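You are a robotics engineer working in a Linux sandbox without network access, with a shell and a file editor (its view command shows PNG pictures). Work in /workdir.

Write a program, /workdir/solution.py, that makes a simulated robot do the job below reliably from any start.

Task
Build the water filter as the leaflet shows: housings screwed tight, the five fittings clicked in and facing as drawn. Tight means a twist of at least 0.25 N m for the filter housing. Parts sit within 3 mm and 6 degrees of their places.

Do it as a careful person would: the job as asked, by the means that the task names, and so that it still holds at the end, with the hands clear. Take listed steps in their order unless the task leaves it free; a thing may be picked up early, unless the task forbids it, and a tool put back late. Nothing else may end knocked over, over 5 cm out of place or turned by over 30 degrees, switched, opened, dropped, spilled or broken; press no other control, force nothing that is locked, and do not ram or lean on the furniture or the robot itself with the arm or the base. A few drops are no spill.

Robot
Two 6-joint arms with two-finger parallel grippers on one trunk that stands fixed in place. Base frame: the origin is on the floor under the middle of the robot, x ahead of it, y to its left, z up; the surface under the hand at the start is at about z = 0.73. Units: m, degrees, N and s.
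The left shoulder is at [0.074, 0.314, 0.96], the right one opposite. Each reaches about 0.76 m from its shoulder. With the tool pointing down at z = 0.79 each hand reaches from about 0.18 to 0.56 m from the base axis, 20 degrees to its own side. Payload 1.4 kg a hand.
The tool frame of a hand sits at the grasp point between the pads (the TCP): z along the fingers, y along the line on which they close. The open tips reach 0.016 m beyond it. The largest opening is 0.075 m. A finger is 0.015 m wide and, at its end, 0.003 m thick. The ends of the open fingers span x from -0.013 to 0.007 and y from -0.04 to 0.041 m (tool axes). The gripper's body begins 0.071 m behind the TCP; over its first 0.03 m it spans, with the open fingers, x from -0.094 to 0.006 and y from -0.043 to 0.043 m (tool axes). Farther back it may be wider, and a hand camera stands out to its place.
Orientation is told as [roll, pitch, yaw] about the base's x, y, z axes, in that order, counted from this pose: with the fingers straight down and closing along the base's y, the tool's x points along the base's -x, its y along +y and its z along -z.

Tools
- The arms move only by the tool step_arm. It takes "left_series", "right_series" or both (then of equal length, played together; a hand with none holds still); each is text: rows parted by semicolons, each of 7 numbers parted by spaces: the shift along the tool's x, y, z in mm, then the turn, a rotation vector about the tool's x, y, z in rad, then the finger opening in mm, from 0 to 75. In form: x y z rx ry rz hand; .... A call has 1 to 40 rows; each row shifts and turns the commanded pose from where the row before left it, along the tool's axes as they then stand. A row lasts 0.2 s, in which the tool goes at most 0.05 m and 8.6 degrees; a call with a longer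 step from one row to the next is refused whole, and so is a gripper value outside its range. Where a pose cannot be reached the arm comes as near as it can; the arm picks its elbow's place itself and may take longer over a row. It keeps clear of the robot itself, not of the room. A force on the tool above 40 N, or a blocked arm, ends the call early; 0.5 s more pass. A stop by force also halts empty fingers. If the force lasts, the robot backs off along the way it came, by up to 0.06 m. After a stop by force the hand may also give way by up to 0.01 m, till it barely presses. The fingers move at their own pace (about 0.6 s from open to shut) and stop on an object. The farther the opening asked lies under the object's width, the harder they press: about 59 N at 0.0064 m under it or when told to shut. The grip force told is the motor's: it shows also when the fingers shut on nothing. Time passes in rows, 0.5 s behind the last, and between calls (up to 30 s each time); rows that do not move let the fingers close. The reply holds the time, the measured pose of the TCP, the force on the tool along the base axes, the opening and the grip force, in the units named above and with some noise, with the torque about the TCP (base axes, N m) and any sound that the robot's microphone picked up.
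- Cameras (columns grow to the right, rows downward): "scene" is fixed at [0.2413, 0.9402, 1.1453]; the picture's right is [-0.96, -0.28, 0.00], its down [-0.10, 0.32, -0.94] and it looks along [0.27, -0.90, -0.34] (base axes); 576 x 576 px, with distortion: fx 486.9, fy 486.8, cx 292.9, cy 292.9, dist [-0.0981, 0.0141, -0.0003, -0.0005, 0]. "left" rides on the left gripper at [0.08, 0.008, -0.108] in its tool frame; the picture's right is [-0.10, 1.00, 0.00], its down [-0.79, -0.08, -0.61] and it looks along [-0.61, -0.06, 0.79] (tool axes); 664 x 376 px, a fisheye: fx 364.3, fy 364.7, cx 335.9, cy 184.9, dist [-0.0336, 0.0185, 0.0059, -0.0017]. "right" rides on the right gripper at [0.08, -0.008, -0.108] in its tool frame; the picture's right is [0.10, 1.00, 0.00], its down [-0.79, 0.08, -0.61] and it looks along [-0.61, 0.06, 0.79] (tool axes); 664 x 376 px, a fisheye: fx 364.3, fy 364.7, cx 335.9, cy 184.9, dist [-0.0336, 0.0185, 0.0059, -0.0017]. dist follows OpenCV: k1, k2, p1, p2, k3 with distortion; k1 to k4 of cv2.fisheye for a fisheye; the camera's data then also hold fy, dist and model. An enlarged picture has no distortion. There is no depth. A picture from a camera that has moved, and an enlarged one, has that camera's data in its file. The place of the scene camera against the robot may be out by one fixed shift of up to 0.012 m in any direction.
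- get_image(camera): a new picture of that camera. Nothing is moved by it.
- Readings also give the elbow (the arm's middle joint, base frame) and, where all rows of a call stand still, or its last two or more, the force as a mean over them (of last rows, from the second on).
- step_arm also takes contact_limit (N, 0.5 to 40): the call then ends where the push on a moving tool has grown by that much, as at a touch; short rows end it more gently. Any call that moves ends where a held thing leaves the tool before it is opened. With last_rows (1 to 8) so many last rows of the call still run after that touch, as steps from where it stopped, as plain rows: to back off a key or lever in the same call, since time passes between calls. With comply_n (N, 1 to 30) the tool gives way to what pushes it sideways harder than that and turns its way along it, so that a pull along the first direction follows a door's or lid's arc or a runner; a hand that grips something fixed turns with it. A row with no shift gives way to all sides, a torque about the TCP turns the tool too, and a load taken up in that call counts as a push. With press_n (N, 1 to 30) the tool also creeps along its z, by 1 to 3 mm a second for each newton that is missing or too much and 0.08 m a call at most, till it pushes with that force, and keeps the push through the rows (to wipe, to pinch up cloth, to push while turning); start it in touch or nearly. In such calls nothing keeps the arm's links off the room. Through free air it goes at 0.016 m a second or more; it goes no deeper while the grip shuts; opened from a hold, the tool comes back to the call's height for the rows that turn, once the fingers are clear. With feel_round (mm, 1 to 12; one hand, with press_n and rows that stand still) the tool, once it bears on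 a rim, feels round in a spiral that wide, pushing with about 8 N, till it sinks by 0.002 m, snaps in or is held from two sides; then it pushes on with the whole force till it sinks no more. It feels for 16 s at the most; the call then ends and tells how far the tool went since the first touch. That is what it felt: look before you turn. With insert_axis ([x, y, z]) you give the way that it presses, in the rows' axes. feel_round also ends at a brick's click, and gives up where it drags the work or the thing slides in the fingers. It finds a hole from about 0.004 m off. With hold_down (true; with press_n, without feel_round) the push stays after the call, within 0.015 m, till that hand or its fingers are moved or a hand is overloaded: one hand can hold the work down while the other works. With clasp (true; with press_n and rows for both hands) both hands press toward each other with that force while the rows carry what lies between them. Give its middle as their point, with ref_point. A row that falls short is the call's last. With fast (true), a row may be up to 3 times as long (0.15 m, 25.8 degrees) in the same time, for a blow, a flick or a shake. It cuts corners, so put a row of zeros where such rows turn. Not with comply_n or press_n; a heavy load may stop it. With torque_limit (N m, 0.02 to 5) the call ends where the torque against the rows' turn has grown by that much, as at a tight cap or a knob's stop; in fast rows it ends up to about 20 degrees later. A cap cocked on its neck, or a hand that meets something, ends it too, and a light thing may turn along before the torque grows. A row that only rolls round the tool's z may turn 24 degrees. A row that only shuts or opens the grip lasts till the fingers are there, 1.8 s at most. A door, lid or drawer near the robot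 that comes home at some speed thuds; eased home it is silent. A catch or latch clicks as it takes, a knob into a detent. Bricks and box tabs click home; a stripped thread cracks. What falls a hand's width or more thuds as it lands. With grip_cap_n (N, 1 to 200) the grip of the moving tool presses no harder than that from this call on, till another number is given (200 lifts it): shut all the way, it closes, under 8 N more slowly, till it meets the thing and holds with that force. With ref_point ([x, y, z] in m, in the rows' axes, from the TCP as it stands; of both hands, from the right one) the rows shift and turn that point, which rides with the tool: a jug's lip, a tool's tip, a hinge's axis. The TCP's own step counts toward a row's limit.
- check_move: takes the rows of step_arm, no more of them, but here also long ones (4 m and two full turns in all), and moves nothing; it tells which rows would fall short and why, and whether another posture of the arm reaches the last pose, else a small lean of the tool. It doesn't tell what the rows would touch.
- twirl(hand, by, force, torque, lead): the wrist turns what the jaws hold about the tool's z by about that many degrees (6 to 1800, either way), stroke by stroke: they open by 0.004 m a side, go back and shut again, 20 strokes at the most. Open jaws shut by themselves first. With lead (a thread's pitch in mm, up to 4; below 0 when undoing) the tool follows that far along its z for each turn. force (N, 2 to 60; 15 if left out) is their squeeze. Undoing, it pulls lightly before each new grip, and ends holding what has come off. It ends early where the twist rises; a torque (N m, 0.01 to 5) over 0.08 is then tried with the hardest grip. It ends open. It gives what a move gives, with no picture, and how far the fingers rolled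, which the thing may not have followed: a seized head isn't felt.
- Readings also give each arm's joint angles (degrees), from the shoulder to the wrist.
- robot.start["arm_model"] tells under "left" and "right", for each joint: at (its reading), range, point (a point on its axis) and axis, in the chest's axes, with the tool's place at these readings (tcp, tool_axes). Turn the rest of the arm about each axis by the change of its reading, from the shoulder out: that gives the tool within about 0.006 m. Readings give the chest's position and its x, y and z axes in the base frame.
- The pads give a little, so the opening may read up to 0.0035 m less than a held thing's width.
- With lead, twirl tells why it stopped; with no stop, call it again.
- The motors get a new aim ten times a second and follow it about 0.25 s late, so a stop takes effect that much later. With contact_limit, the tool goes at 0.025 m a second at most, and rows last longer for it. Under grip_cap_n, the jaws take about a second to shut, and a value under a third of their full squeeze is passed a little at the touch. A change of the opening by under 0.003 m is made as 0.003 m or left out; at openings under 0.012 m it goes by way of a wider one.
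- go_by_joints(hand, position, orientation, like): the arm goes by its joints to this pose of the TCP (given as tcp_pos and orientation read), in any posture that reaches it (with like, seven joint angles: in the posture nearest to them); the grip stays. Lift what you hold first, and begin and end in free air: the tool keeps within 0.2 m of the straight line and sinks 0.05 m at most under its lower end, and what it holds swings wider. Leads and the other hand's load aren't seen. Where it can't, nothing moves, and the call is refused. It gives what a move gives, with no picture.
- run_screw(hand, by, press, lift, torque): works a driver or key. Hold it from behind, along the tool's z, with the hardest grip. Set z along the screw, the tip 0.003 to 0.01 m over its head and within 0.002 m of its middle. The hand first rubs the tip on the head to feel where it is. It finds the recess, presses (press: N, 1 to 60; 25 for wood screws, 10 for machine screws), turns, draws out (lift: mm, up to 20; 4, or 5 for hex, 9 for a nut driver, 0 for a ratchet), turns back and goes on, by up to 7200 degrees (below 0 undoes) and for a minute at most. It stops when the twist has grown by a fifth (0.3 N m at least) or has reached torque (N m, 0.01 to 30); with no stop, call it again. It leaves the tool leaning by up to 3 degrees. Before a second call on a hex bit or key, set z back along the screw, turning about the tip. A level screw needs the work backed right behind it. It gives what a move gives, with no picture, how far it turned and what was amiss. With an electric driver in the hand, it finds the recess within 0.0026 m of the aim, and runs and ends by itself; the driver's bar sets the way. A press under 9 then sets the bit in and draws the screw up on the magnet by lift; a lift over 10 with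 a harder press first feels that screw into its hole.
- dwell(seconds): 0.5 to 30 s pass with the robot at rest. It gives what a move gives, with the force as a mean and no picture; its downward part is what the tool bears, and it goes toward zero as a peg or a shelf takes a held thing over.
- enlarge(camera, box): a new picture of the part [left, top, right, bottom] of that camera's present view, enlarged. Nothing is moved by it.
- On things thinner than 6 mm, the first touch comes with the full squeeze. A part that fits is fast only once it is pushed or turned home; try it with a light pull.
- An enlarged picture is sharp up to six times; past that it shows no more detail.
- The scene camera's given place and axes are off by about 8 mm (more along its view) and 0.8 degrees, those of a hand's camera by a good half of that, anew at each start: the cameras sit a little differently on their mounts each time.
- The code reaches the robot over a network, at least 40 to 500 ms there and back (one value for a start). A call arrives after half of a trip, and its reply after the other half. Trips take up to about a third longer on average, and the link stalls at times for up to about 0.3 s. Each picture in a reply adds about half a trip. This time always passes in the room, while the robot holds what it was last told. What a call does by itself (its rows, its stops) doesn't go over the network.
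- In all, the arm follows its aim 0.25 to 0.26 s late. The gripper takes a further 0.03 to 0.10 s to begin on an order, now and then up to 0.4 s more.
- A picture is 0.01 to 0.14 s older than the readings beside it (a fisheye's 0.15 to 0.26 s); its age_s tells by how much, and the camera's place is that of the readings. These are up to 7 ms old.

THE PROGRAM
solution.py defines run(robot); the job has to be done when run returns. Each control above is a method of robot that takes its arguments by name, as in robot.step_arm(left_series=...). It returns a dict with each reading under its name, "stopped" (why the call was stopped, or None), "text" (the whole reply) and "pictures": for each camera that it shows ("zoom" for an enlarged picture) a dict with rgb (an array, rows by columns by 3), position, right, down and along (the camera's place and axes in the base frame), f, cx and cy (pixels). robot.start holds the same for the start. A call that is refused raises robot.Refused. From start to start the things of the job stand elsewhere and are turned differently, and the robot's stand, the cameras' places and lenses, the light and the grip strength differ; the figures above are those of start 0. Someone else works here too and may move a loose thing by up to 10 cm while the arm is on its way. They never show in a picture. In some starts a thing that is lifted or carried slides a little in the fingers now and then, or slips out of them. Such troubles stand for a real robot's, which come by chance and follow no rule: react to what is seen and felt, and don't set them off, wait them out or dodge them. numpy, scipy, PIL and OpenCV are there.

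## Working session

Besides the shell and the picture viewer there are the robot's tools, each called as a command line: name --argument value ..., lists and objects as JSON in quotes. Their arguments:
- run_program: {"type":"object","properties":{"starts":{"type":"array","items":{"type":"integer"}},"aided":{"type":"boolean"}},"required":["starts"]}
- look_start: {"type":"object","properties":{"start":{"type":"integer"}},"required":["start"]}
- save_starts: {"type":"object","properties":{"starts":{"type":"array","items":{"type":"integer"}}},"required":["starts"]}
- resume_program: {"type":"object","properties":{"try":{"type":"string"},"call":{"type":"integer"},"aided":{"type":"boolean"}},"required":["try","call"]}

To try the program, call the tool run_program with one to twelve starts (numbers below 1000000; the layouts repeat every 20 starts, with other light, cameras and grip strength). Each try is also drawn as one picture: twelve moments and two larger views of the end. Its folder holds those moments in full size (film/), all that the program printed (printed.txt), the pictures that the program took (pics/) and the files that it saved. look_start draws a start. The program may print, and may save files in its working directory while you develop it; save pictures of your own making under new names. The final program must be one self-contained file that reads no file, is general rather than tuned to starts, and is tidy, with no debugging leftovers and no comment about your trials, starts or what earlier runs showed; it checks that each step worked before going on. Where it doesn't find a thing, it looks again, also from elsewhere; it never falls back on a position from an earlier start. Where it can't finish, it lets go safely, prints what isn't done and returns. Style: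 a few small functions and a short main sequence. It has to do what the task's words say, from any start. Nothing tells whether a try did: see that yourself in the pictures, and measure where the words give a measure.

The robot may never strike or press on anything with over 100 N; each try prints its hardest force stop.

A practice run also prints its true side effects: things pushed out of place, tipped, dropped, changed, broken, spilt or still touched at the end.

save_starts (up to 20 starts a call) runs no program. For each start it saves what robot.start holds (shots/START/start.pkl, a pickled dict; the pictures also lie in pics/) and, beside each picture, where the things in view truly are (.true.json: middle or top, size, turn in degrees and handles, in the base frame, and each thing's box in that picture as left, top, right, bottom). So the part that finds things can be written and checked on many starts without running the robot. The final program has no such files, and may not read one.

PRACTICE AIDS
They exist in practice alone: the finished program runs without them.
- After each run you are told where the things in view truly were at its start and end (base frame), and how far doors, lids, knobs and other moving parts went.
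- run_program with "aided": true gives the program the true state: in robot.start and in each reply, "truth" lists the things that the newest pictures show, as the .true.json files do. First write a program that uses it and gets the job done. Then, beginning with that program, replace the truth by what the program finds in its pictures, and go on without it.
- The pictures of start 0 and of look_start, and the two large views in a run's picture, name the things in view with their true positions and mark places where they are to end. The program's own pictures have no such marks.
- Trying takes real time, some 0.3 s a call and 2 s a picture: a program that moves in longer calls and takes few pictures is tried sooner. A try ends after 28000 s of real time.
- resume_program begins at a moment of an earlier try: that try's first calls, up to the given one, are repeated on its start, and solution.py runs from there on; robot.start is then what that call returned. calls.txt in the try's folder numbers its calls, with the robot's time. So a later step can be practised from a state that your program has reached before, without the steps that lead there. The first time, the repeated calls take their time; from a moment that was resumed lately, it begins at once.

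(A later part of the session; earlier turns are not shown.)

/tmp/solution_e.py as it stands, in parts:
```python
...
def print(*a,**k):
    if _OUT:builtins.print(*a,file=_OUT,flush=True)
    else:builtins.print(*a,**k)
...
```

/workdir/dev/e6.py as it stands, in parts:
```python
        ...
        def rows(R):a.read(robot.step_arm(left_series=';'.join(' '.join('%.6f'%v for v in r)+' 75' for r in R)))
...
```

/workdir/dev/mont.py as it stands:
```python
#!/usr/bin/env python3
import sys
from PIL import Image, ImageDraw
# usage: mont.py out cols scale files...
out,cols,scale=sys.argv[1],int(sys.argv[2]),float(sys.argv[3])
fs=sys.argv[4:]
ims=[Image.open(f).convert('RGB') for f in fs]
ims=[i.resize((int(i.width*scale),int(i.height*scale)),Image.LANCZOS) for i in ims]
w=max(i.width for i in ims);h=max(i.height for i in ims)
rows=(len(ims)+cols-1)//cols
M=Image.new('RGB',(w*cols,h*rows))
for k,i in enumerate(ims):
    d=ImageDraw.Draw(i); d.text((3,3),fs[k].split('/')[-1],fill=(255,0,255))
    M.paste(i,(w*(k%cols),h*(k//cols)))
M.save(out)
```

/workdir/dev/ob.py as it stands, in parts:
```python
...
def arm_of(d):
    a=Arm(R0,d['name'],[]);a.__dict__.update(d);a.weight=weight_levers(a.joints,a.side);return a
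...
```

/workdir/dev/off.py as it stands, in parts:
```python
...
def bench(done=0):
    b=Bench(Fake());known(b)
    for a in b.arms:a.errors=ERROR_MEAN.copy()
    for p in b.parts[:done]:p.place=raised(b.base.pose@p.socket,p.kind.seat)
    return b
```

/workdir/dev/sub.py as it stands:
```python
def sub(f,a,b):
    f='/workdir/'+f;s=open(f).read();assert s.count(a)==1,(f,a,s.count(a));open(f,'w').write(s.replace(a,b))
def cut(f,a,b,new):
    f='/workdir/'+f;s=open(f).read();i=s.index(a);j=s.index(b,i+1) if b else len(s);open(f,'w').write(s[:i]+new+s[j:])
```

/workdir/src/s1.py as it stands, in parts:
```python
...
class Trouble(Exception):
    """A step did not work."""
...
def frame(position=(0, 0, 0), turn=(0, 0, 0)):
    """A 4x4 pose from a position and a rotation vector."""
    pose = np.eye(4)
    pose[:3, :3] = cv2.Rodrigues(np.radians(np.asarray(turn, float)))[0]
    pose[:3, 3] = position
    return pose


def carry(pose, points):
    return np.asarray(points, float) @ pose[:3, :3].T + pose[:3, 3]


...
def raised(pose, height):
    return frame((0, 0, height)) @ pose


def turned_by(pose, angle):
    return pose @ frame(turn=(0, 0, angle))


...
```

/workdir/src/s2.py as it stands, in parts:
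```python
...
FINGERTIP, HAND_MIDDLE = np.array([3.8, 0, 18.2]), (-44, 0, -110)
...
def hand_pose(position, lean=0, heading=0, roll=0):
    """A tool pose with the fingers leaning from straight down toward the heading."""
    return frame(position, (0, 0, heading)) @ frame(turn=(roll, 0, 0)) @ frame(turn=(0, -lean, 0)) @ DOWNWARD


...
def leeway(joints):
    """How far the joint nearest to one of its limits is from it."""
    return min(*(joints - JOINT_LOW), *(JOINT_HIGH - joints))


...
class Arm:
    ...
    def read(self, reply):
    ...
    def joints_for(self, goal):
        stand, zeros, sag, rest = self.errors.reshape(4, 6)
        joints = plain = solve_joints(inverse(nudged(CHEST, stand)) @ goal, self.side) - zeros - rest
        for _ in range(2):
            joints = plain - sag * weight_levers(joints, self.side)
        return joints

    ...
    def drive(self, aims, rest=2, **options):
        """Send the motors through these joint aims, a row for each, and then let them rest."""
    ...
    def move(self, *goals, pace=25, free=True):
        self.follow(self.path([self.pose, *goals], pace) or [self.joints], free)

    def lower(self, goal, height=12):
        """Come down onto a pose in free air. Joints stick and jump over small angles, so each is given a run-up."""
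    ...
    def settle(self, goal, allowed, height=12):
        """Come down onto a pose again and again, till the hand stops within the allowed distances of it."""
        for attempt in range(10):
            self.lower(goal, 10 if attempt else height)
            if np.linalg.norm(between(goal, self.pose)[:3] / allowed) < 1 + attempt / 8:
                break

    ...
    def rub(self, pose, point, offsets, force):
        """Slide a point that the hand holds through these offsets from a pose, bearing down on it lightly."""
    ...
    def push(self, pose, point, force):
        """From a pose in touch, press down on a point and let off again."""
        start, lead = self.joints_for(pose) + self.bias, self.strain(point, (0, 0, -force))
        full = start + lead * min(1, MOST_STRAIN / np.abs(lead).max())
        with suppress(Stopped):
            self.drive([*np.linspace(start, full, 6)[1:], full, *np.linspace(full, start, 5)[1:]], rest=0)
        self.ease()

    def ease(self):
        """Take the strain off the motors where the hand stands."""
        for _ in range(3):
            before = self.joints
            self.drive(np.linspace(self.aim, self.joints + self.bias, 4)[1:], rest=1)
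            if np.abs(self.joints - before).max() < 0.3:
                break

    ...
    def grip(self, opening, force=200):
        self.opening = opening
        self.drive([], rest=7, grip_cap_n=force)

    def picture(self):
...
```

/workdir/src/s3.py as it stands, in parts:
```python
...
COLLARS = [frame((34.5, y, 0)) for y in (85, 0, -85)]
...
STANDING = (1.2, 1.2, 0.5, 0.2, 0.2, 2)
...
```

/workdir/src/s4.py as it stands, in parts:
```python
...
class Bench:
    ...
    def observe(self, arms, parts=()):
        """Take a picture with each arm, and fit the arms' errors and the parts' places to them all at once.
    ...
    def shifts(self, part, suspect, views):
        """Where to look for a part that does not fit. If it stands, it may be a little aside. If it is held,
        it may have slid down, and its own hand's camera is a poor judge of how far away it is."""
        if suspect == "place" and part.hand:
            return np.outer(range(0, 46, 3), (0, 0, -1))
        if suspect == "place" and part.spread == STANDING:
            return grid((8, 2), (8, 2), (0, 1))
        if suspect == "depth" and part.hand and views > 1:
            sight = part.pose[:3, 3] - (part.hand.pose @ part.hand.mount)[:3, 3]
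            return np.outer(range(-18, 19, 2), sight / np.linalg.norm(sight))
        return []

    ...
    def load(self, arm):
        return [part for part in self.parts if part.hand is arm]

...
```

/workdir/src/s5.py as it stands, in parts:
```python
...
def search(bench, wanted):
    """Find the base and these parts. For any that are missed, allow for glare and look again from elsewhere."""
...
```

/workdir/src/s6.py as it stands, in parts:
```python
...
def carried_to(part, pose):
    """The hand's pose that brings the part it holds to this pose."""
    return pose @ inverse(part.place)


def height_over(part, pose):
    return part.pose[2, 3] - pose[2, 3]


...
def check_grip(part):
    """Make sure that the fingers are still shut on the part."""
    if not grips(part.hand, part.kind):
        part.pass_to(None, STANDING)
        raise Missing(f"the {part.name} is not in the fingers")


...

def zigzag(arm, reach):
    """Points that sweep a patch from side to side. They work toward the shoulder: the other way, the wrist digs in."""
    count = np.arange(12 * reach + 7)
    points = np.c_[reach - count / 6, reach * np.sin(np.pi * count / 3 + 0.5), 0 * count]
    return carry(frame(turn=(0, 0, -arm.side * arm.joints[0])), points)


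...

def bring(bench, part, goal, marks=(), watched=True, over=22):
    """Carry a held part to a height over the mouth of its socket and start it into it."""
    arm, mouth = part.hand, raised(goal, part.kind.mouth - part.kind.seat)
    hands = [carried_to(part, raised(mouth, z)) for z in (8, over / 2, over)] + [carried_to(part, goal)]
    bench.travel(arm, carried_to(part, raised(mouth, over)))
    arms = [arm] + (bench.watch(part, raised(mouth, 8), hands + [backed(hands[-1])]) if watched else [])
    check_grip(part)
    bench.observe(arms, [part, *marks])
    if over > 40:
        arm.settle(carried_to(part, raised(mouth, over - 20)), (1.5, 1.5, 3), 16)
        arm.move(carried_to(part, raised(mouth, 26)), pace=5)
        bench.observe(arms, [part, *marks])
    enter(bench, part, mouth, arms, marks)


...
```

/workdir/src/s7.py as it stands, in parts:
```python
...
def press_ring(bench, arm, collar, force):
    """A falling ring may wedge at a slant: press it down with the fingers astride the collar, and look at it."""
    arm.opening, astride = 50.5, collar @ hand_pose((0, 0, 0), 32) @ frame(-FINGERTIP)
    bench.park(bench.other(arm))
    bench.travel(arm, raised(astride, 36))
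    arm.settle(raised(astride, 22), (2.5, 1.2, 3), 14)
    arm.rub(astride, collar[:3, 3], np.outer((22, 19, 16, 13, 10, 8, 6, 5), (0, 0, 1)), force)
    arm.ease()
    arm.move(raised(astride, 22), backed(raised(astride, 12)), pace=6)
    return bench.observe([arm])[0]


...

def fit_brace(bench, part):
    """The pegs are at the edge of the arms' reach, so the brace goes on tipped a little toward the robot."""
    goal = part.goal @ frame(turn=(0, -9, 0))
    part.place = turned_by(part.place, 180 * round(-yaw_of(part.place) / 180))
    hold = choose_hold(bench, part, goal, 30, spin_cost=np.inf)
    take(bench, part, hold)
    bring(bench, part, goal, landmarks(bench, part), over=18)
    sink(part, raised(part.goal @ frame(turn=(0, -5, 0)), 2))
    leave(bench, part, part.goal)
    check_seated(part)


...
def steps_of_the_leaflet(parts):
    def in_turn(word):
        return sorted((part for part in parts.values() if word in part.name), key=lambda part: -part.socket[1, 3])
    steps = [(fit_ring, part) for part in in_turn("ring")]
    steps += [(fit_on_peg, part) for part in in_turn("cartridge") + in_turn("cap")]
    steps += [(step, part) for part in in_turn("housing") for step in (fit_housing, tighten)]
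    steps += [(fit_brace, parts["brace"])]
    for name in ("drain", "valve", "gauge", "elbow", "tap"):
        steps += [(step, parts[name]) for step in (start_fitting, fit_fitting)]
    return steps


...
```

```bash
cd /workdir && python3 dev/mont.py /tmp/m.png 2 0.6 runs/051_start40/v0892* runs/051_start40/v0903* runs/051_start40/v0912* runs/044_start2/v0549_tap_enter_r.jpg; grep -B4 -A4 "does not come up" runs/049_start2/out.txt runs/051_start38/out.txt | cut -c1-200
```

```text
runs/049_start2/out.txt-STEP start_fitting_tap call 249 t545 cpu35
runs/049_start2/out.txt-HOLD tap right z 42 lean 55 head -20 spin 0 mark -10.5
runs/049_start2/out.txt- 252 seize b0.99 [-2.3 3.2 -1.1] tap 0.67 d[7.9 -3.5 -0.7] at[-45.6 -233.5 -14.7 0.3 -0.2 3.6]  w30.8
runs/049_start2/out.txt- 259 take b0.99 [1.6 1.1 -1.1] tap 0.62 d[1.4 -0.1 -6.1] at[-49.7 -230.3 -9.9 3.8 6.2 4.2]  w10.8
runs/049_start2/out.txt:Trying again: the tap does not come up.
runs/049_start2/out.txt-    ~ 265 sink -17 [-4.4 1.8 4.1] M 0.05 w10.8
runs/049_start2/out.txt- 270 leave b0.99 [0.6 -0.3 -0.2] tap 0.54 d[-0.8 -0.7 -0.1] at[-45.9 -232.4 -14.8 -0.1 -0.0 4.6]  w25.7
runs/049_start2/out.txt-HOLD tap right z 42 lean 55 head -20 spin 0 mark -9.6
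runs/049_start2/out.txt- 276 seize b0.99 [0.4 -0.4 0.2] tap 0.52 d[0.1 -0.3 -0.2] at[-45.7 -232.7 -15.0 0.4 -0.2 9.3]  w31.9
--
runs/051_start38/out.txt- 798 leave b0.82 [-1.6 1.0 -0.2] elbow 0.61 d[0.1 -0.0 0.3] at[-45.4 122.0 2.8 -1.3 0.4 -7.9] T-44,131,10/-98.0/0 w33.8
runs/051_start38/out.txt-HOLD tap right z 42 lean 55 head -20 spin 0 mark -10.5
runs/051_start38/out.txt- 801 seize b0.96 [-4.3 4.2 0.7] tap 0.60 d[2.8 -2.0 0.1] at[-50.7 -232.0 -13.9 0.6 -0.1 3.4]  w30.7
runs/051_start38/out.txt- 809 take b0.95 [2.1 -1.7 -0.0] tap 0.70 d[-0.2 -0.3 -4.6] at[-51.4 -230.3 -9.1 2.3 6.5 1.8]  w10.8
runs/051_start38/out.txt:GAVE UP the tap does not come up
runs/051_start38/out.txt-    ~ 815 sink -15 [-1.9 0.0 4.7] M 0.03 w10.8
runs/051_start38/out.txt- 819 leave b0.98 [0.3 0.0 -0.7] tap 0.47 d[0.3 -1.1 0.7] at[-49.6 -230.5 -13.2 0.1 -0.0 2.0]  w25.9
runs/051_start38/out.txt-END t2067 cpu74
```

View /tmp/m.png

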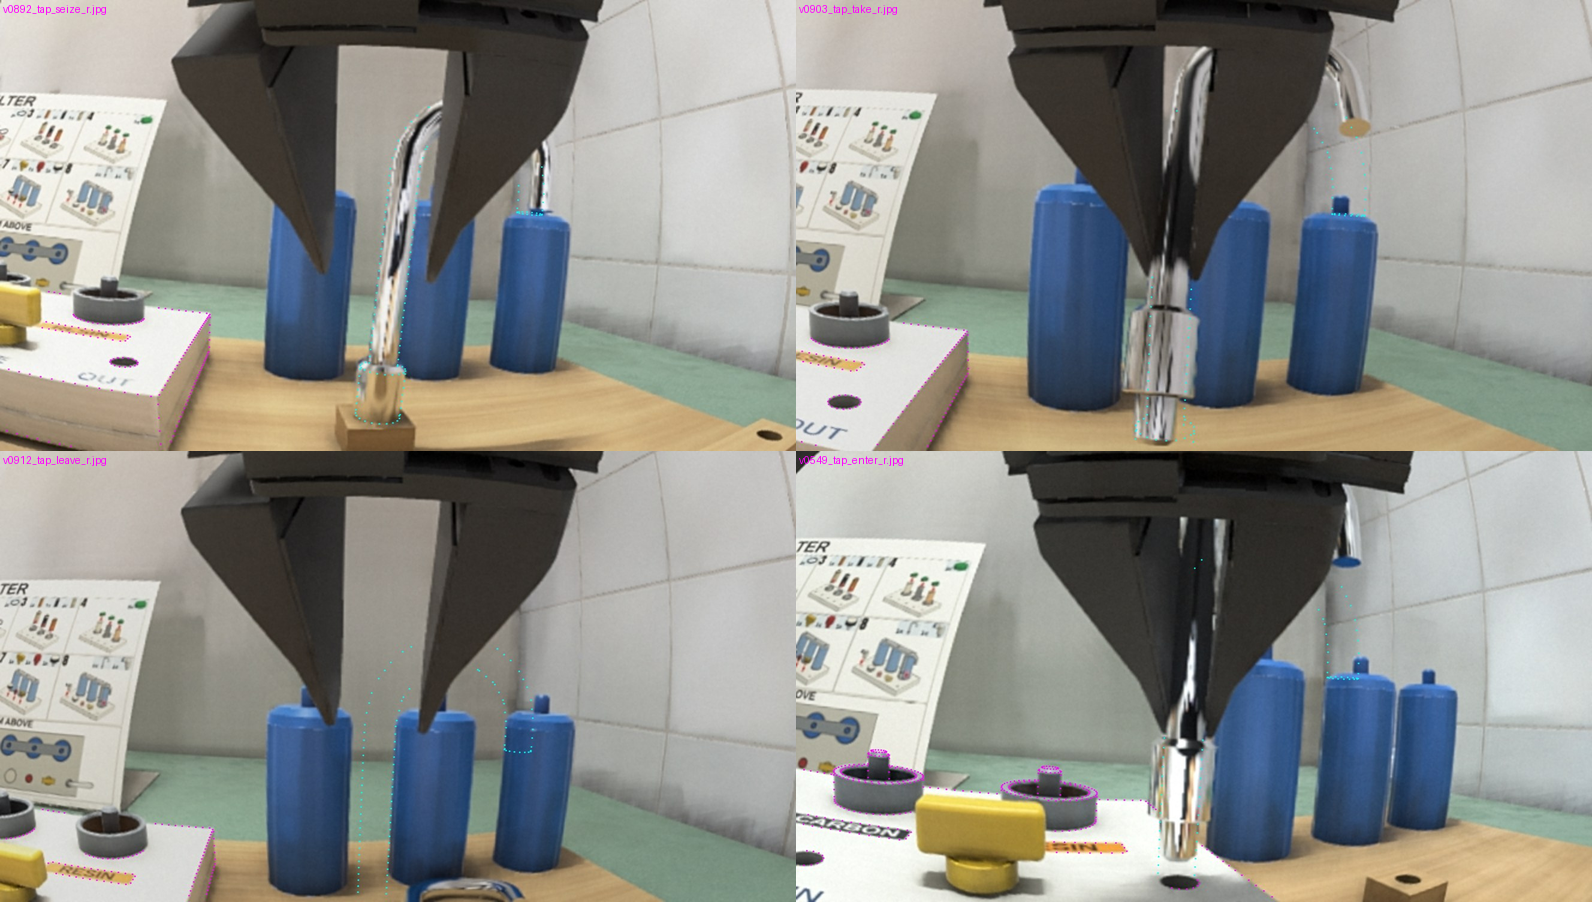

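```bash
cd /workdir && for s in 42 43; do grep -A42 "STEP start_fitting_drain" runs/050_start$s/out.txt | cut -c1-190 | sed -n '1,36p'; echo; done; grep -h "HOLD drain" runs/050*/out.txt; grep -B6 -A8 "no free way" runs/050_start36/out.txt | cut -c1-180
```

```text
STEP start_fitting_drain call 721 t1768 cpu162
HOLD drain right z 19 lean 35 head 10 spin 0 mark -7.0
 724 seize b0.97 [-1.1 0.5 -0.9] drain 0.91 d[0.9 -1.1 0.2] at[-146.5 -195.8 -14.3 -0.3 0.2 -0.0] T-148,-195,-12/-90.0/0 w42.2
 731 take b0.97 [-0.4 0.7 -0.3] drain 0.77 d[-2.7 0.2 0.4] at[-141.8 -194.2 31.1 0.5 -1.4 0.1] T-144,-194,33/-90.0/1 w20.5
  eye [-35.0 168.3 65.1]
 735 bring b0.96 [-1.2 1.4 -0.2] [-0.4 0.3 -0.5] drain 0.82 d[1.1 -0.1 -1.2] at[-47.7 -0.6 38.2 -0.4 0.3 0.1] T-48,0,40/-90.0/1 w20.5
 738 enter b0.95 [0.4 -0.8 0.3] [0.1 -0.0 0.1] drain 0.75 d[0.2 0.0 -0.3] at[-44.7 -1.5 21.8 0.5 0.3 -0.2] T-44,-1,24/-91.0/1 w20.5
    rub 742 [-1.1 -0.7 0.9 0.1 0.2 0.1]
    push 745 -4 [2.5 2.0 6.4 0.4 -0.7 -0.1]
 750 enter b0.96 [-0.8 0.8 -0.3] [1.3 -0.3 0.9] drain 0.74 d[-0.2 0.0 0.1] at[-44.2 1.0 24.5 0.3 -0.5 0.0] T-44,2,27/-91.0/0 w20.5
    rub 753 [-0.7 0.7 -1.0 0.2 0.2 -0.3]
    push 755 -4 [-0.1 -0.2 -0.3 -0.2 0.1 -0.1]
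    push 760 -4 [-0.4 0.8 2.3 0.0 0.2 -0.1]
STEP fit_fitting_drain call 761 t1860 cpu169
    push 763 -10 [-0.7 0.6 -0.6 -0.3 0.3 0.0]
    push 765 -24 [-0.7 0.5 -0.5 -0.1 0.1 -0.1]
    push 767 -28 [-0.8 0.7 -1.5 0.1 0.2 -0.1]
    push 769 -32 [0.8 -0.7 -1.2 -0.1 0.3 -0.2]
  # 770 stopped in row 12 (right hand): the arm was blocked (hand on something {'stopped in row 12 (right hand)': 'the arm was blocked (hand on something outside); the commanded pose is now 
    push 773 -36 [-1.9 1.7 -2.9 -0.1 0.3 0.3]
  # 775  {'right hand out of reach, approached as far as the arm can': "row 1 (row 1: the arm can't take that pose from this posture; short by 0.0 m and 3.0 degrees)", 'heard': 'snap'}
Trying again: the right arm was held up (row 1 (row 1: the arm can't take that pose from this posture; short by 0.0 m and 3.0 degrees)).
STEP start_fitting_valve call 788 t1923 cpu170
HOLD valve right z 24 lean 35 head -0 spin 0 mark -6.8
 790 seize b0.99 [-0.3 2.1 -0.8] valve 0.93 d[0.9 -1.3 0.5] at[-146.4 -255.9 -14.2 -0.1 0.4 0.2]  w57.4
 797 take b0.97 [-0.3 -0.7 -0.1] valve 0.71 d[1.2 -0.0 -3.3] at[-144.7 -254.4 33.7 0.2 0.5 -0.2]  w37.2
  eye [-106.9 149.0 74.7]
 801 bring b0.95 [1.0 -2.4 -0.6] [-2.2 -0.4 -0.3] valve 0.81 d[-2.0 0.2 2.5] at[-43.1 -60.7 37.0 0.5 -2.4 0.1]  w37.2
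 804 enter b0.93 [-0.5 0.4 0.2] [0.1 -0.1 0.1] valve 0.77 d[-0.0 0.2 -0.0] at[-45.0 -59.7 22.4 -0.1 -0.6 -0.1]  w37.2
    rub 808 [-2.6 0.3 1.4 -0.0 0.2 0.2]
    push 810 -4 [1.2 -1.0 4.4 -0.0 -0.3 -0.2]
 815 enter b0.94 [0.2 -0.6 0.2] [1.1 -0.3 0.9] valve 0.82 d[-0.4 -0.1 0.3] at[-45.3 -60.9 21.1 0.0 -0.6 -0.2]  w37.2
    rub 818 [-0.7 1.1 0.7 0.2 0.3 -0.2]
    push 820 -4 [1.2 -1.3 0.1 -0.2 -0.2 -0.2]
    push 823 -4 [-0.7 1.8 1.9 0.1 -0.1 0.1]
STEP fit_fitting_valve call 824 t2002 cpu176

STEP start_fitting_drain call 811 t1866 cpu172
HOLD drain right z 19 lean 35 head 10 spin 0 mark -6.8
 814 seize b0.98 [-1.0 1.4 -0.4] drain 0.93 d[1.0 -0.6 0.2] at[-146.5 -195.4 -13.8 -0.2 0.2 -0.0] T-148,-195,-12/-90.0/0 w42.1
 821 take b0.99 [-0.3 0.4 0.0] drain 0.61 d[-2.5 0.1 0.9] at[-143.3 -194.8 29.4 1.2 -1.3 -0.0] T-146,-195,32/-90.0/2 w20.7
  eye [-27.3 166.7 64.5]
 825 bring b0.96 [0.1 1.2 1.3] [0.1 1.3 -1.6] drain 0.76 d[1.4 -0.0 -1.7] at[-47.7 1.1 38.9 0.2 -0.2 -0.0] T-48,1,41/-90.0/1 w20.7
 828 enter b0.94 [-0.1 -1.1 -1.2] [0.1 -0.0 -0.0] drain 0.72 d[0.1 -0.1 -0.2] at[-46.8 -2.1 20.7 -0.3 -0.2 0.0] T-46,-2,23/-90.0/1 w20.7
    rub 831 [-2.2 -3.3 1.9 -0.5 0.5 0.1]
    push 833 -4 [0.3 -1.6 5.0 -0.3 -0.1 -0.1]
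 838 enter b0.93 [0.1 -0.3 -0.1] [0.1 0.2 0.0] drain 0.77 d[0.3 -0.1 -0.3] at[-47.0 0.3 20.6 -0.2 0.4 0.2] T-46,1,22/-90.0/1 w20.7
    rub 841 [-0.3 -0.0 0.2 0.1 0.2 -0.2]
    push 843 -4 [0.5 -0.4 -2.5 -0.2 0.1 -0.1]
    push 846 -4 [1.2 -1.6 -0.5 -0.0 -0.0 -0.3]
STEP fit_fitting_drain call 847 t1943 cpu179
    push 849 -10 [0.2 -0.3 0.0 -0.1 -0.0 -0.2]
    push 851 -24 [0.8 -1.7 -0.4 -0.3 -0.1 -0.3]
    push 853 -28 [1.2 -1.6 -0.4 -0.1 -0.2 -0.3]
    push 855 -32 [0.0 -0.8 -1.3 -0.1 -0.0 -0.1]
  # 856 stopped in row 12 (right hand): the arm was blocked (hand on something {'stopped in row 12 (right hand)': 'the arm was blocked (hand on something outside); the commanded pose is now 
    push 859 -36 [-1.6 0.1 -2.3 0.5 0.6 -0.3]
  # 861  {'right hand out of reach, approached as far as the arm can': "row 1 (row 1: the arm can't take that pose from this posture; short by 0.0 m and 3.0 degrees)", 'heard': 'snap'}
Trying again: the right arm was held up (row 1 (row 1: the arm can't take that pose from this posture; short by 0.0 m and 3.0 degrees)).
STEP start_fitting_valve call 874 t2001 cpu179
HOLD valve right z 24 lean 35 head -0 spin 0 mark -6.4
 876 seize b0.99 [0.1 0.1 -0.3] valve 0.92 d[0.9 -0.4 0.3] at[-146.7 -255.2 -14.0 -0.1 0.1 0.5]  w56.6
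 882 take b0.98 [-0.1 0.7 -0.1] valve 0.59 d[-0.6 -0.5 -1.7] at[-144.8 -254.1 32.1 -0.0 -0.6 0.6]  w37.1
  eye [-102.9 152.4 75.4]
 886 bring b0.95 [0.3 -0.6 0.2] [-0.4 -0.1 -0.8] valve 0.80 d[-0.9 0.3 1.3] at[-44.2 -58.9 36.4 -0.0 -1.9 -0.2]  w37.1
 889 enter b0.93 [-0.7 0.9 -0.2] [0.1 -0.1 0.0] valve 0.73 d[0.1 -0.1 -0.3] at[-44.9 -59.0 22.6 0.3 -1.0 -0.1]  w37.1
    rub 892 [-4.0 0.1 2.0 0.1 0.7 0.2]
    push 894 -4 [-0.2 -0.2 4.7 -0.1 -0.1 0.0]
 899 enter b0.94 [0.6 -0.3 0.0] [1.0 0.2 0.6] valve 0.76 d[-0.2 0.1 0.1] at[-45.4 -59.7 22.2 -0.1 -0.6 -0.3]  w37.1
    rub 901 [-0.7 -0.9 1.2 0.2 0.3 -0.3]
    push 903 -4 [1.9 1.5 4.8 0.2 -0.7 -0.1]
    rub 904 [0.2 -0.4 0.0 0.2 -0.3 -0.3]
    push 906 -4 [-0.2 0.0 -1.3 0.1 -0.3 -0.1]

HOLD drain right z 19 lean 35 head 10 spin 0 mark -7.5
HOLD drain right z 19 lean 35 head 10 spin 0 mark -7.1
HOLD drain right z 19 lean 35 head 10 spin 0 mark -6.6
HOLD drain left z 19 lean 45 head -60 spin 0 mark -8.8
HOLD drain left z 19 lean 40 head -30 spin 0 mark -9.1
HOLD drain left z 19 lean 45 head -50 spin 0 mark -6.1
HOLD drain right z 19 lean 35 head 10 spin 0 mark -6.5
HOLD drain right z 19 lean 35 head 10 spin 0 mark -6.9
HOLD drain right z 19 lean 35 head 10 spin 0 mark -7.2
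HOLD drain right z 19 lean 35 head 10 spin 0 mark -7.3
HOLD drain right z 19 lean 35 head 10 spin 0 mark -5.9
HOLD drain right z 19 lean 35 head 10 spin 0 mark -7.0
HOLD drain right z 19 lean 35 head 10 spin 0 mark -6.8
 101 take b0.76 [-0.4 -0.3 -0.5] ring 1 0.72 d[-0.1 1.3 -1.3] at[-135.1 371.0 25.7 0.1 -0.9 0.0] T-134,371,27/-94.0/1 w4.7
 103 hook_ring b0.84 [0.9 1.8 -0.6] ring 1 0.74 d[0.5 0.2 -0.7] at[31.7 -92.8 49.6 20.2 -4.4 -39.3] T32,-95,51/-134.0/20 w4.7
    ~ 107 hook_ring -30 [-4.1 -7.3 -3.1] M 0.05 w4.7
    ~ 108 hook_ring -30 [-4.4 -7.8 0.2] M -0.05 w4.4
 109 hook_ring b0.81 [-0.1 0.9 0.0] ring 1 0.69 d[0.1 0.0 0.2] at[34.3 -83.7 11.4 6.5 -1.6 -40.9] T36,-85,13/-135.0/7 w4.4
 113 leave b0.90 [0.4 -0.3 0.6] ring 1 0.45 d[0.0 0.0 0.0] at[34.5 -85.0 0.0 0.0 -0.0 0.0] T34,-84,2/-135.0/0 w18.5
Trying again: no free way for the left hand.
HOLD ring 1 right z 18 lean 36 head 10 spin 10 mark -27.9
    rub 124 [-9.8 -3.6 4.1 -1.1 2.0 0.0]
 128 press_ring b0.84 [2.4 -0.8 0.6] w49.9
    down 0.97 T34,-84,2/-135.0/0
STEP fit_on_peg_sedimentcartridge call 129 t316 cpu109
HOLD sediment cartridge left z 64 lean 34 head 10 spin -20 mark -0.5
 132 seize b0.77 [-0.1 0.3 -0.3] sediment  0.71 d[-0.7 -0.5 -0.0] at[62.3 290.5 -30.0 0.1 0.1 -0.0] T62,290,21/-90.0/0 w54.6
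 140 take b0.68 [-0.1 0.5 0.1] sediment  0.85 d[-1.2 0.6 -0.7] at[59.8 290.2 7.2 0.3 -0.7 -0.1] T60,290,57/-90.0/1 w32.5
```

```bash
cd /workdir && export OMP_NUM_THREADS=1 && python3 - <<'E'
import pickle,numpy as np
for s,a,b in((42,762,780),(43,854,864)):
  L=pickle.load(open('runs/050_start%d/log.pkl'%s,'rb'))
  for e in L:
    if a<=e['n']<=b:
        r=e['r'];rows=e['args'].get('right_series','').split(';')
        t=[x for x in r.get('truth',[]) or[] if 'drain' in x['name']]
        print(e['n'],e['call'],len(rows),rows[-1][-8:],'t%.1f'%r['clock'],r['right_tcp_pos'],r['right_orientation'],r['right_ft_force'],r['right_width'],r['right_joint angles'],r.get('heard',''),(r.get('stopped') or '')[:200])
E
```

```text
762 step_arm 10 0 0.0000 t1863.3 [0.4799, 0.0671, 0.8038] [2.3, -36.1, 8.3] [-0.5, 0.3, 0.2] 0.0205 [44.4, 52.5, 0.0, 73.1, 22.6, 108.3, 30.1]  
763 step_arm 4  0 0 0.0 t1864.8 [0.4795, 0.0672, 0.804] [2.2, -36.0, 8.4] [-3.9, -4.2, -0.5] 0.0205 [44.4, 52.5, 0.0, 73.0, 22.8, 108.3, 30.1]  
764 step_arm 13 5 0.0000 t1868.2 [0.4802, 0.0659, 0.8038] [2.4, -36.3, 8.1] [-5.0, -4.8, -0.9] 0.0205 [44.3, 52.2, 0.0, 73.7, 22.1, 108.4, 30.1]  
765 step_arm 4  0 0 0.0 t1869.7 [0.48, 0.0664, 0.8041] [2.4, -36.3, 8.1] [-1.3, -1.4, 0.2] 0.0205 [44.3, 52.2, 0.0, 73.7, 22.1, 108.4, 30.1]  
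766 step_arm 14 7 0.0000 t1873.3 [0.48, 0.0665, 0.803] [2.6, -36.2, 7.9] [-1.0, -1.4, 0.2] 0.0205 [44.3, 52.4, 0.0, 73.6, 22.1, 108.3, 30.3]  
767 step_arm 4  0 0 0.0 t1874.8 [0.4797, 0.0668, 0.8031] [2.6, -36.2, 8.0] [0.6, 0.3, -0.5] 0.0205 [44.4, 52.4, 0.0, 73.6, 22.1, 108.3, 30.3]  
768 step_arm 19 4 0.0000 t1879.4 [0.4809, 0.0659, 0.8031] [2.4, -36.1, 8.0] [5.3, 5.7, 0.1] 0.0205 [44.2, 52.5, 0.0, 73.3, 22.4, 108.2, 30.1]  
769 step_arm 4  0 0 0.0 t1881.0 [0.4813, 0.0655, 0.8034] [2.4, -36.1, 8.0] [-6.9, -7.5, 3.1] 0.0205 [44.1, 52.5, 0.0, 73.1, 22.6, 108.3, 30.1]  
770 step_arm 19 5 0.0000 t1884.0 [0.4785, 0.0677, 0.801] [2.6, -36.4, 8.4] [-3.4, -4.7, 5.5] 0.0205 [44.5, 52.3, 0.0, 74.3, 21.2, 108.3, 30.0]  stopped in row 12 (right hand): the arm was blocked (hand on something outside); the commanded pose is now the measured one
771 step_arm 4  0 0 0.0 t1885.5 [0.4782, 0.0681, 0.8016] [2.5, -36.2, 8.5] [-6.2, -7.0, 2.5] 0.0205 [44.6, 52.4, 0.0, 73.8, 21.8, 108.2, 30.0]  
772 step_arm 4  0 0 0.0 t1887.1 [0.4783, 0.0681, 0.8017] [2.4, -36.1, 8.5] [-3.4, -3.9, 3.6] 0.0205 [44.5, 52.5, 0.0, 73.6, 22.0, 108.2, 30.0]  
773 step_arm 4  0 0 0.0 t1888.6 [0.4784, 0.0681, 0.8017] [2.4, -36.1, 8.5] [-2.7, -4.0, 2.3] 0.0205 [44.5, 52.5, 0.0, 73.6, 22.0, 108.2, 30.0]  
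774 step_arm 4  0 0 0.0 t1890.2 [0.4784, 0.0681, 0.8017] [2.4, -36.1, 8.5] [-2.9, -3.9, 2.6] 0.0205 [44.5, 52.5, 0.0, 73.6, 22.1, 108.2, 30.0]  
775 step_arm 7 0 0 35.6 t1891.6 [0.4796, 0.0664, 0.8029] [1.9, -36.4, 8.5] [1.0, 0.2, 0.2] 0.0357 [44.5, 52.4, 0.0, 73.5, 22.2, 108.8, 30.0] snap 
776 step_arm 1  t1893.2 [0.4796, 0.0664, 0.8029] [1.9, -36.4, 8.5] [1.0, 1.0, 0.4] 0.0357 [44.5, 52.4, 0.0, 73.5, 22.2, 108.8, 30.0]  
777 step_arm 1  t1895.3 [0.4796, 0.0664, 0.8029] [1.9, -36.4, 8.5] [1.4, 1.0, 0.9] 0.0357 [44.5, 52.4, 0.0, 73.5, 22.2, 108.8, 30.0]  
778 step_arm 1  t1897.8 [0.4796, 0.0664, 0.8029] [1.9, -36.4, 8.5] [1.8, 0.7, 1.0] 0.0357 [44.5, 52.4, 0.0, 73.6, 22.2, 108.8, 30.0]  
779 step_arm 4 0 0 35.6 t1899.4 [0.4783, 0.0674, 0.8022] [2.5, -37.7, 8.1] [2.3, 0.8, 3.8] 0.0353 [44.8, 51.5, 0.0, 76.1, 19.3, 109.3, 30.1]  
780 step_arm 4 0 0 35.6 t1901.0 [0.4776, 0.0678, 0.8022] [2.6, -39.1, 7.8] [3.2, 1.9, 4.6] 0.0353 [45.2, 50.7, 0.0, 78.1, 16.9, 110.3, 30.2]  
854 step_arm 18 5 0.0000 t1960.7 [0.4781, 0.0605, 0.7977] [0.2, -34.6, 9.8] [2.9, 3.2, 1.5] 0.0207 [44.1, 53.3, 0.0, 72.2, 24.7, 108.5, 29.3]  
855 step_arm 4  0 0 0.0 t1962.1 [0.4782, 0.0604, 0.7976] [0.2, -34.6, 9.8] [-0.1, 0.9, -0.5] 0.0207 [44.1, 53.3, 0.0, 72.2, 24.7, 108.5, 29.3]  
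856 step_arm 19 9 0.0000 t1965.0 [0.4771, 0.0609, 0.7959] [1.2, -34.7, 8.9] [-3.4, -3.7, 5.1] 0.0207 [44.0, 53.1, 0.0, 73.3, 23.5, 108.0, 29.8]  stopped in row 12 (right hand): the arm was blocked (hand on something outside); the commanded pose is now the measured one
857 step_arm 4  0 0 0.0 t1966.4 [0.4768, 0.061, 0.7965] [1.1, -34.3, 9.1] [-4.2, -5.4, 1.9] 0.0207 [44.1, 53.3, 0.0, 72.6, 24.4, 107.9, 29.9]  
858 step_arm 4  0 0 0.0 t1967.8 [0.4767, 0.061, 0.7965] [1.1, -34.1, 9.1] [-4.4, -4.7, 2.9] 0.0207 [44.0, 53.3, 0.0, 72.4, 24.6, 107.8, 29.9]  
859 step_arm 4  0 0 0.0 t1969.2 [0.4767, 0.0611, 0.7966] [1.1, -34.1, 9.1] [-3.1, -3.9, 1.8] 0.0207 [44.0, 53.3, 0.0, 72.4, 24.6, 107.8, 29.9]  
860 step_arm 4  0 0 0.0 t1970.6 [0.4767, 0.0611, 0.7966] [1.1, -34.1, 9.1] [-2.0, -3.4, 1.6] 0.0207 [44.0, 53.3, 0.0, 72.4, 24.6, 107.8, 29.9]  
861 step_arm 7 0 0 35.6 t1972.1 [0.4779, 0.0612, 0.7978] [1.0, -34.4, 9.0] [2.2, 1.3, -0.3] 0.0359 [44.0, 53.3, 0.0, 72.4, 24.5, 108.0, 29.9] snap 
862 step_arm 1  t1973.5 [0.4779, 0.0612, 0.7977] [1.0, -34.4, 9.0] [2.7, 1.6, 0.3] 0.0359 [44.0, 53.3, 0.0, 72.4, 24.5, 108.0, 29.9]  
863 step_arm 1  t1975.5 [0.4779, 0.0612, 0.7977] [1.0, -34.4, 9.0] [1.7, 1.5, 0.2] 0.0359 [44.0, 53.2, 0.0, 72.4, 24.5, 108.0, 29.9]  
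864 step_arm 1  t1977.7 [0.4778, 0.0612, 0.7977] [1.0, -34.4, 9.0] [2.1, 1.8, 0.1] 0.0359 [44.0, 53.2, 0.0, 72.4, 24.5, 108.0, 29.9]  
```

```bash
cd /workdir && export OMP_NUM_THREADS=1 && cat dev/ob.py | head -40; ls runs/050_start36/state_* | head -5
```

```text
import sys,pickle,glob,numpy as np,cv2
sys.path.insert(0,'/workdir')
import solution as S
from solution import *
ST=pickle.load(open('/workdir/shots/7/start.pkl','rb'))
class R0:
    start=ST;n=0
def arm_of(d):
    a=Arm(R0,d['name'],[]);a.__dict__.update(d);a.weight=weight_levers(a.joints,a.side);return a
def pics_of(o,which='after'):
    out=[]
    for name,data,png in zip(o['arms'],o['data'],o['png']):
        a=arm_of(o[which]['arms'][0 if name=='left' else 1]);p=Picture(dict(data,rgb=cv2.imdecode(png,1)),a.pose@a.mount);p.blockers=[(gripper(round(a.width)),a.pose,2)];p.arm=a;out.append(p)
    return out
def bench_of(o,which='st'):
    b=Bench(R0);P=known(b)
    for a,d in zip(b.arms,o[which]['arms']):a.__dict__.update(d);a.weight=weight_levers(a.joints,a.side)
    b.parts=[]
    for n,d in o[which]['parts'].items():
        p=P.get(n) or Part(n,BRACE if n.endswith('b') else HOUSING);p.__dict__.update(d);P[n]=p;b.parts.append(p)
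        if p.hand:p.hand=getattr(b,p.hand)
    for name,data,png in zip(o['arms'],o['data'],o['png']):
        a=getattr(b,name);a.picture=lambda a=a,data=data,png=png:Picture(dict(data,rgb=cv2.imdecode(png,1)),a.pose@a.mount)
    return b,P,[getattr(b,n) for n in o['arms']]
def show(items,cols=3,size=260,half=90):
    ims=[]
    for p,sets,c,txt in items:
        u=p.project(carry(inverse(p.pose),c));k=size/2/half
        M=np.array([[-k,0,size/2+k*u[0]],[0,-k,size/2+k*u[1]]]);im=cv2.warpAffine(np.ascontiguousarray(p.data['rgb'][...,::-1]),M,(size,size),flags=cv2.INTER_CUBIC)
        for e,pose in sets:
            for v in p.project(carry(inverse(p.pose)@pose,e[:,:3])):cv2.circle(im,tuple(np.round((M@np.r_[v,1])*16).astype(int).tolist()),10,(255,0,255),-1,cv2.LINE_AA,4)
        cv2.putText(im,txt,(2,12),0,.4,(0,0,255),1);ims.append(im)
    while len(ims)%cols:ims.append(0*ims[0])
    cv2.imwrite('/tmp/m.png',np.vstack([np.hstack(ims[i:i+cols]) for i in range(0,len(ims),cols)]))
exec(open('/workdir/dev/pfit.py').read())
def survey(d,limit=10):
    """re-runs the first survey's observations with the present code"""
    obs=[o for o in pickle.load(open(d+'/obs.pkl','rb'))[:limit] if o['tag']=='look_round'];pics=[];last={};sh=[]
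    for o in obs:
        b,P,(a,)=bench_of(o);b.parts=[]
runs/050_start36/state_fit_brace_brace.pkl
runs/050_start36/state_fit_fitting_drain.pkl
runs/050_start36/state_fit_fitting_elbow.pkl
runs/050_start36/state_fit_fitting_gauge.pkl
runs/050_start36/state_fit_fitting_tap.pkl
```

```bash
cd /workdir && export OMP_NUM_THREADS=1 && cat > /tmp/a.py <<'E'
import re
exec(open('/workdir/dev/ob.py').read())
for d in sorted(glob.glob('runs/050*')):
    txt=open(d+'/out.txt').read()
    st=pickle.load(open(d+'/state_fit_on_peg_sedimentcartridge.pkl','rb'))
    arms={x['name']:arm_of(x) for x in st['arms']}
    H=re.findall(r'HOLD ring \d (\w+) z \d+ lean (\d+) head (\S+) spin (\S+) mark (\S+)',txt)
    h=H[-1] if 'start36' not in d else H[-2]
    a=arms[h[0]];head=float(h[2])+float(h[3]);out=[]
    for lean in(32,36,40):
        c=turned_by(COLLARS[2],head)@hand_pose((0,0,0),lean)@frame(-FINGERTIP)
        out.append('%d: %.0f %.0f %.0f'%(lean,*[leeway(a.joints_for(raised(c,z))) for z in(5,22,36)]))
    print(d[-7:],h,out,a.joints_for(raised(turned_by(COLLARS[2],head)@hand_pose((0,0,0),32)@frame(-FINGERTIP),36)).round(), re.findall(r'down (\S+)',txt))
E
python3 /tmp/a.py
```

```text
start32 ('left', '36', '10', '-50', '-21.8') ['32: 10 8 5', '36: 24 22 21', '40: 33 32 31'] [32. 69. 35. 46. 85. -7.] ['1.00', '1.00', '1.00']
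start33 ('left', '36', '10', '-50', '-19.5') ['32: 16 14 11', '36: 28 26 25', '40: 37 36 35'] [33. 65. 41. 41. 87. -7.] ['1.00', '1.00', '1.00']
start34 ('left', '36', '10', '-50', '-18.2') ['32: 19 17 15', '36: 30 29 27', '40: 39 38 36'] [32. 63. 45. 39. 86. -5.] ['1.00', '1.00', '1.00']
start35 ('left', '36', '10', '-50', '-18.0') ['32: 20 18 16', '36: 31 30 28', '40: 40 39 38'] [32. 63. 46. 37. 85. -8.] ['1.00', '1.00', '1.00']
start36 ('left', '36', '10', '-40', '-26.1') ['32: 3 -0 -4', '36: 19 18 16', '40: 30 29 28'] [32. 74. 26. 53. 88. -4.] ['1.00', '1.00', '0.97']
start37 ('left', '36', '-0', '-40', '-17.9') ['32: 20 18 16', '36: 31 29 28', '40: 40 38 37'] [33. 63. 46. 37. 88. -4.] ['1.00', '1.00', '1.00']
start38 ('left', '36', '-0', '-40', '-16.7') ['32: 25 23 21', '36: 35 33 32', '40: 43 42 41'] [32. 60. 51. 34. 85. -4.] ['1.00', '1.00', '1.00']
start39 ('left', '36', '10', '-50', '-18.1') ['32: 19 17 15', '36: 30 29 27', '40: 39 38 37'] [31. 64. 45. 40. 83. -4.] ['1.00', '1.00', '1.00']
start40 ('left', '36', '10', '-50', '-19.2') ['32: 16 14 12', '36: 28 26 25', '40: 37 36 35'] [31. 65. 42. 42. 83. -7.] ['1.00', '1.00', '1.00']
start41 ('left', '36', '-0', '-40', '-16.9') ['32: 24 22 21', '36: 34 33 32', '40: 43 42 40'] [33. 60. 51. 33. 87. -4.] ['1.00', '1.00', '1.00']
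start42 ('left', '36', '10', '-50', '-20.7') ['32: 12 10 8', '36: 25 24 22', '40: 35 34 32'] [32. 67. 38. 44. 85. -6.] ['1.00', '1.00', '1.00']
start43 ('left', '36', '10', '-50', '-18.0') ['32: 20 18 16', '36: 31 29 28', '40: 39 38 37'] [32. 63. 46. 38. 84. -7.] ['1.00', '1.00', '1.00']
```

```bash
cd /workdir && export OMP_NUM_THREADS=1 && cp -r src src_050 && python3 - <<'E'
exec(open('dev/sub.py').read())
sub('src/s4.py','return np.outer(range(0, 46, 3), (0, 0, -1))','return np.outer(range(0, 19, 3), (0, 0, -1))')
sub('src/s2.py','''        self.opening = opening
        self.drive([], rest=7, grip_cap_n=force)''','''        self.opening = opening
        with suppress(Stopped):  # only the fingers have to move
            self.drive([], rest=7, grip_cap_n=force)''')
sub('src/s7.py','collar @ hand_pose((0, 0, 0), 32) @ frame(-FINGERTIP)','collar @ hand_pose((0, 0, 0), 36) @ frame(-FINGERTIP)')
cut('src/s6.py','def zigzag(','def bring(','''def zigzag(arm, start, reach):
    """Points that sweep a patch from side to side. They work toward the shoulder: the other way, the wrist digs in."""
    count = np.arange(12 * reach + 7)
    points = np.c_[start - count / 6, reach * np.sin(np.pi * count / 3 + 0.5), 0 * count]
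    return carry(frame(turn=(0, 0, -arm.side * arm.joints[0])), points)


def land(part, mouth, reach, firmly):
    """Set a held part on its socket's rim and return the points to sweep. Set down firmly, it lands a little beyond
    its aim; left to sink from just above, it skids toward the shoulder."""
    arm, offsets = part.hand, zigzag(part.hand, reach - 1.2 * firmly, reach)
    if firmly:
        arm.lower(frame(offsets[0]) @ carried_to(part, raised(mouth, -1)), 10)
    else:
        arm.settle(frame(offsets[0]) @ carried_to(part, raised(mouth, 2.5)), (1.3, 1.3, 2), 8)
    return offsets


def enter(bench, part, mouth, arms, marks=()):
    """Bring a held part down into its socket, which it meets at the pose mouth, by sliding it about on the rim.
    A stem catches in its hole rather than drops, so it is tried with a light push every so often."""
    arm = part.hand
    for attempt, reach in enumerate((1.5, 2.5, 2.5, 2.5, 1.5, 3.5, 2.5, 3.5, 3.5, 5)):
        arm.lower(carried_to(part, raised(mouth, 8)), 10)
        check_grip(part)
        bench.observe(arms, [part, *marks])
        offsets = land(part, mouth, reach, firmly=attempt % 2 == 0)
        for first in range(0, len(offsets) - 1, 12):
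            arm.rub(carried_to(part, raised(mouth, -1.5)), mouth[:3, 3], offsets[first:first + 13], 2.5)
            if part.kind.push:
                arm.push(raised(arm.pose, -5), mouth[:3, 3], 4)
            if height_over(part, mouth) < -part.kind.depth:
                return arm.ease()
        arm.ease()
        arm.move(raised(arm.pose, 10), pace=4)
    raise Trouble(f"the {part.name} does not go in")


''')
sub('src/s7.py','''def fit_brace(bench, part):''','''def look_again(bench, _):
    """Screwing may have shifted the base, so the parts that still wait are measured against it anew."""
    search(bench, [part for part in bench.parts if part.spread == STANDING])


def fit_brace(bench, part):''')
sub('src/s7.py','''steps += [(fit_brace, parts["brace"])]''','''steps += [(step, parts["brace"]) for step in (look_again, fit_brace)]''')
E
cat dev/sub.py; grep -n "STANDING" src/*.py
```

```text
def sub(f,a,b):
    f='/workdir/'+f;s=open(f).read();assert s.count(a)==1,(f,a,s.count(a));open(f,'w').write(s.replace(a,b))
def cut(f,a,b,new):
    f='/workdir/'+f;s=open(f).read();i=s.index(a);j=s.index(b,i+1) if b else len(s);open(f,'w').write(s[:i]+new+s[j:])
src/s3.py:15:STANDING = (1.2, 1.2, 0.5, 0.2, 0.2, 2)
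src/s3.py:114:        self.hand, self.place, self.spread, self.share, self.home = None, place, STANDING, 0, None
src/s4.py:70:        if suspect == "place" and part.spread == STANDING:
src/s5.py:75:    part.place, part.spread = pose, STANDING
src/s6.py:62:        part.pass_to(None, STANDING)
src/s6.py:191:    leave(bench, part, part.home, STANDING)
src/s7.py:185:    search(bench, [part for part in bench.parts if part.spread == STANDING])
src/s7.py:289:            part.pass_to(None, STANDING)
```

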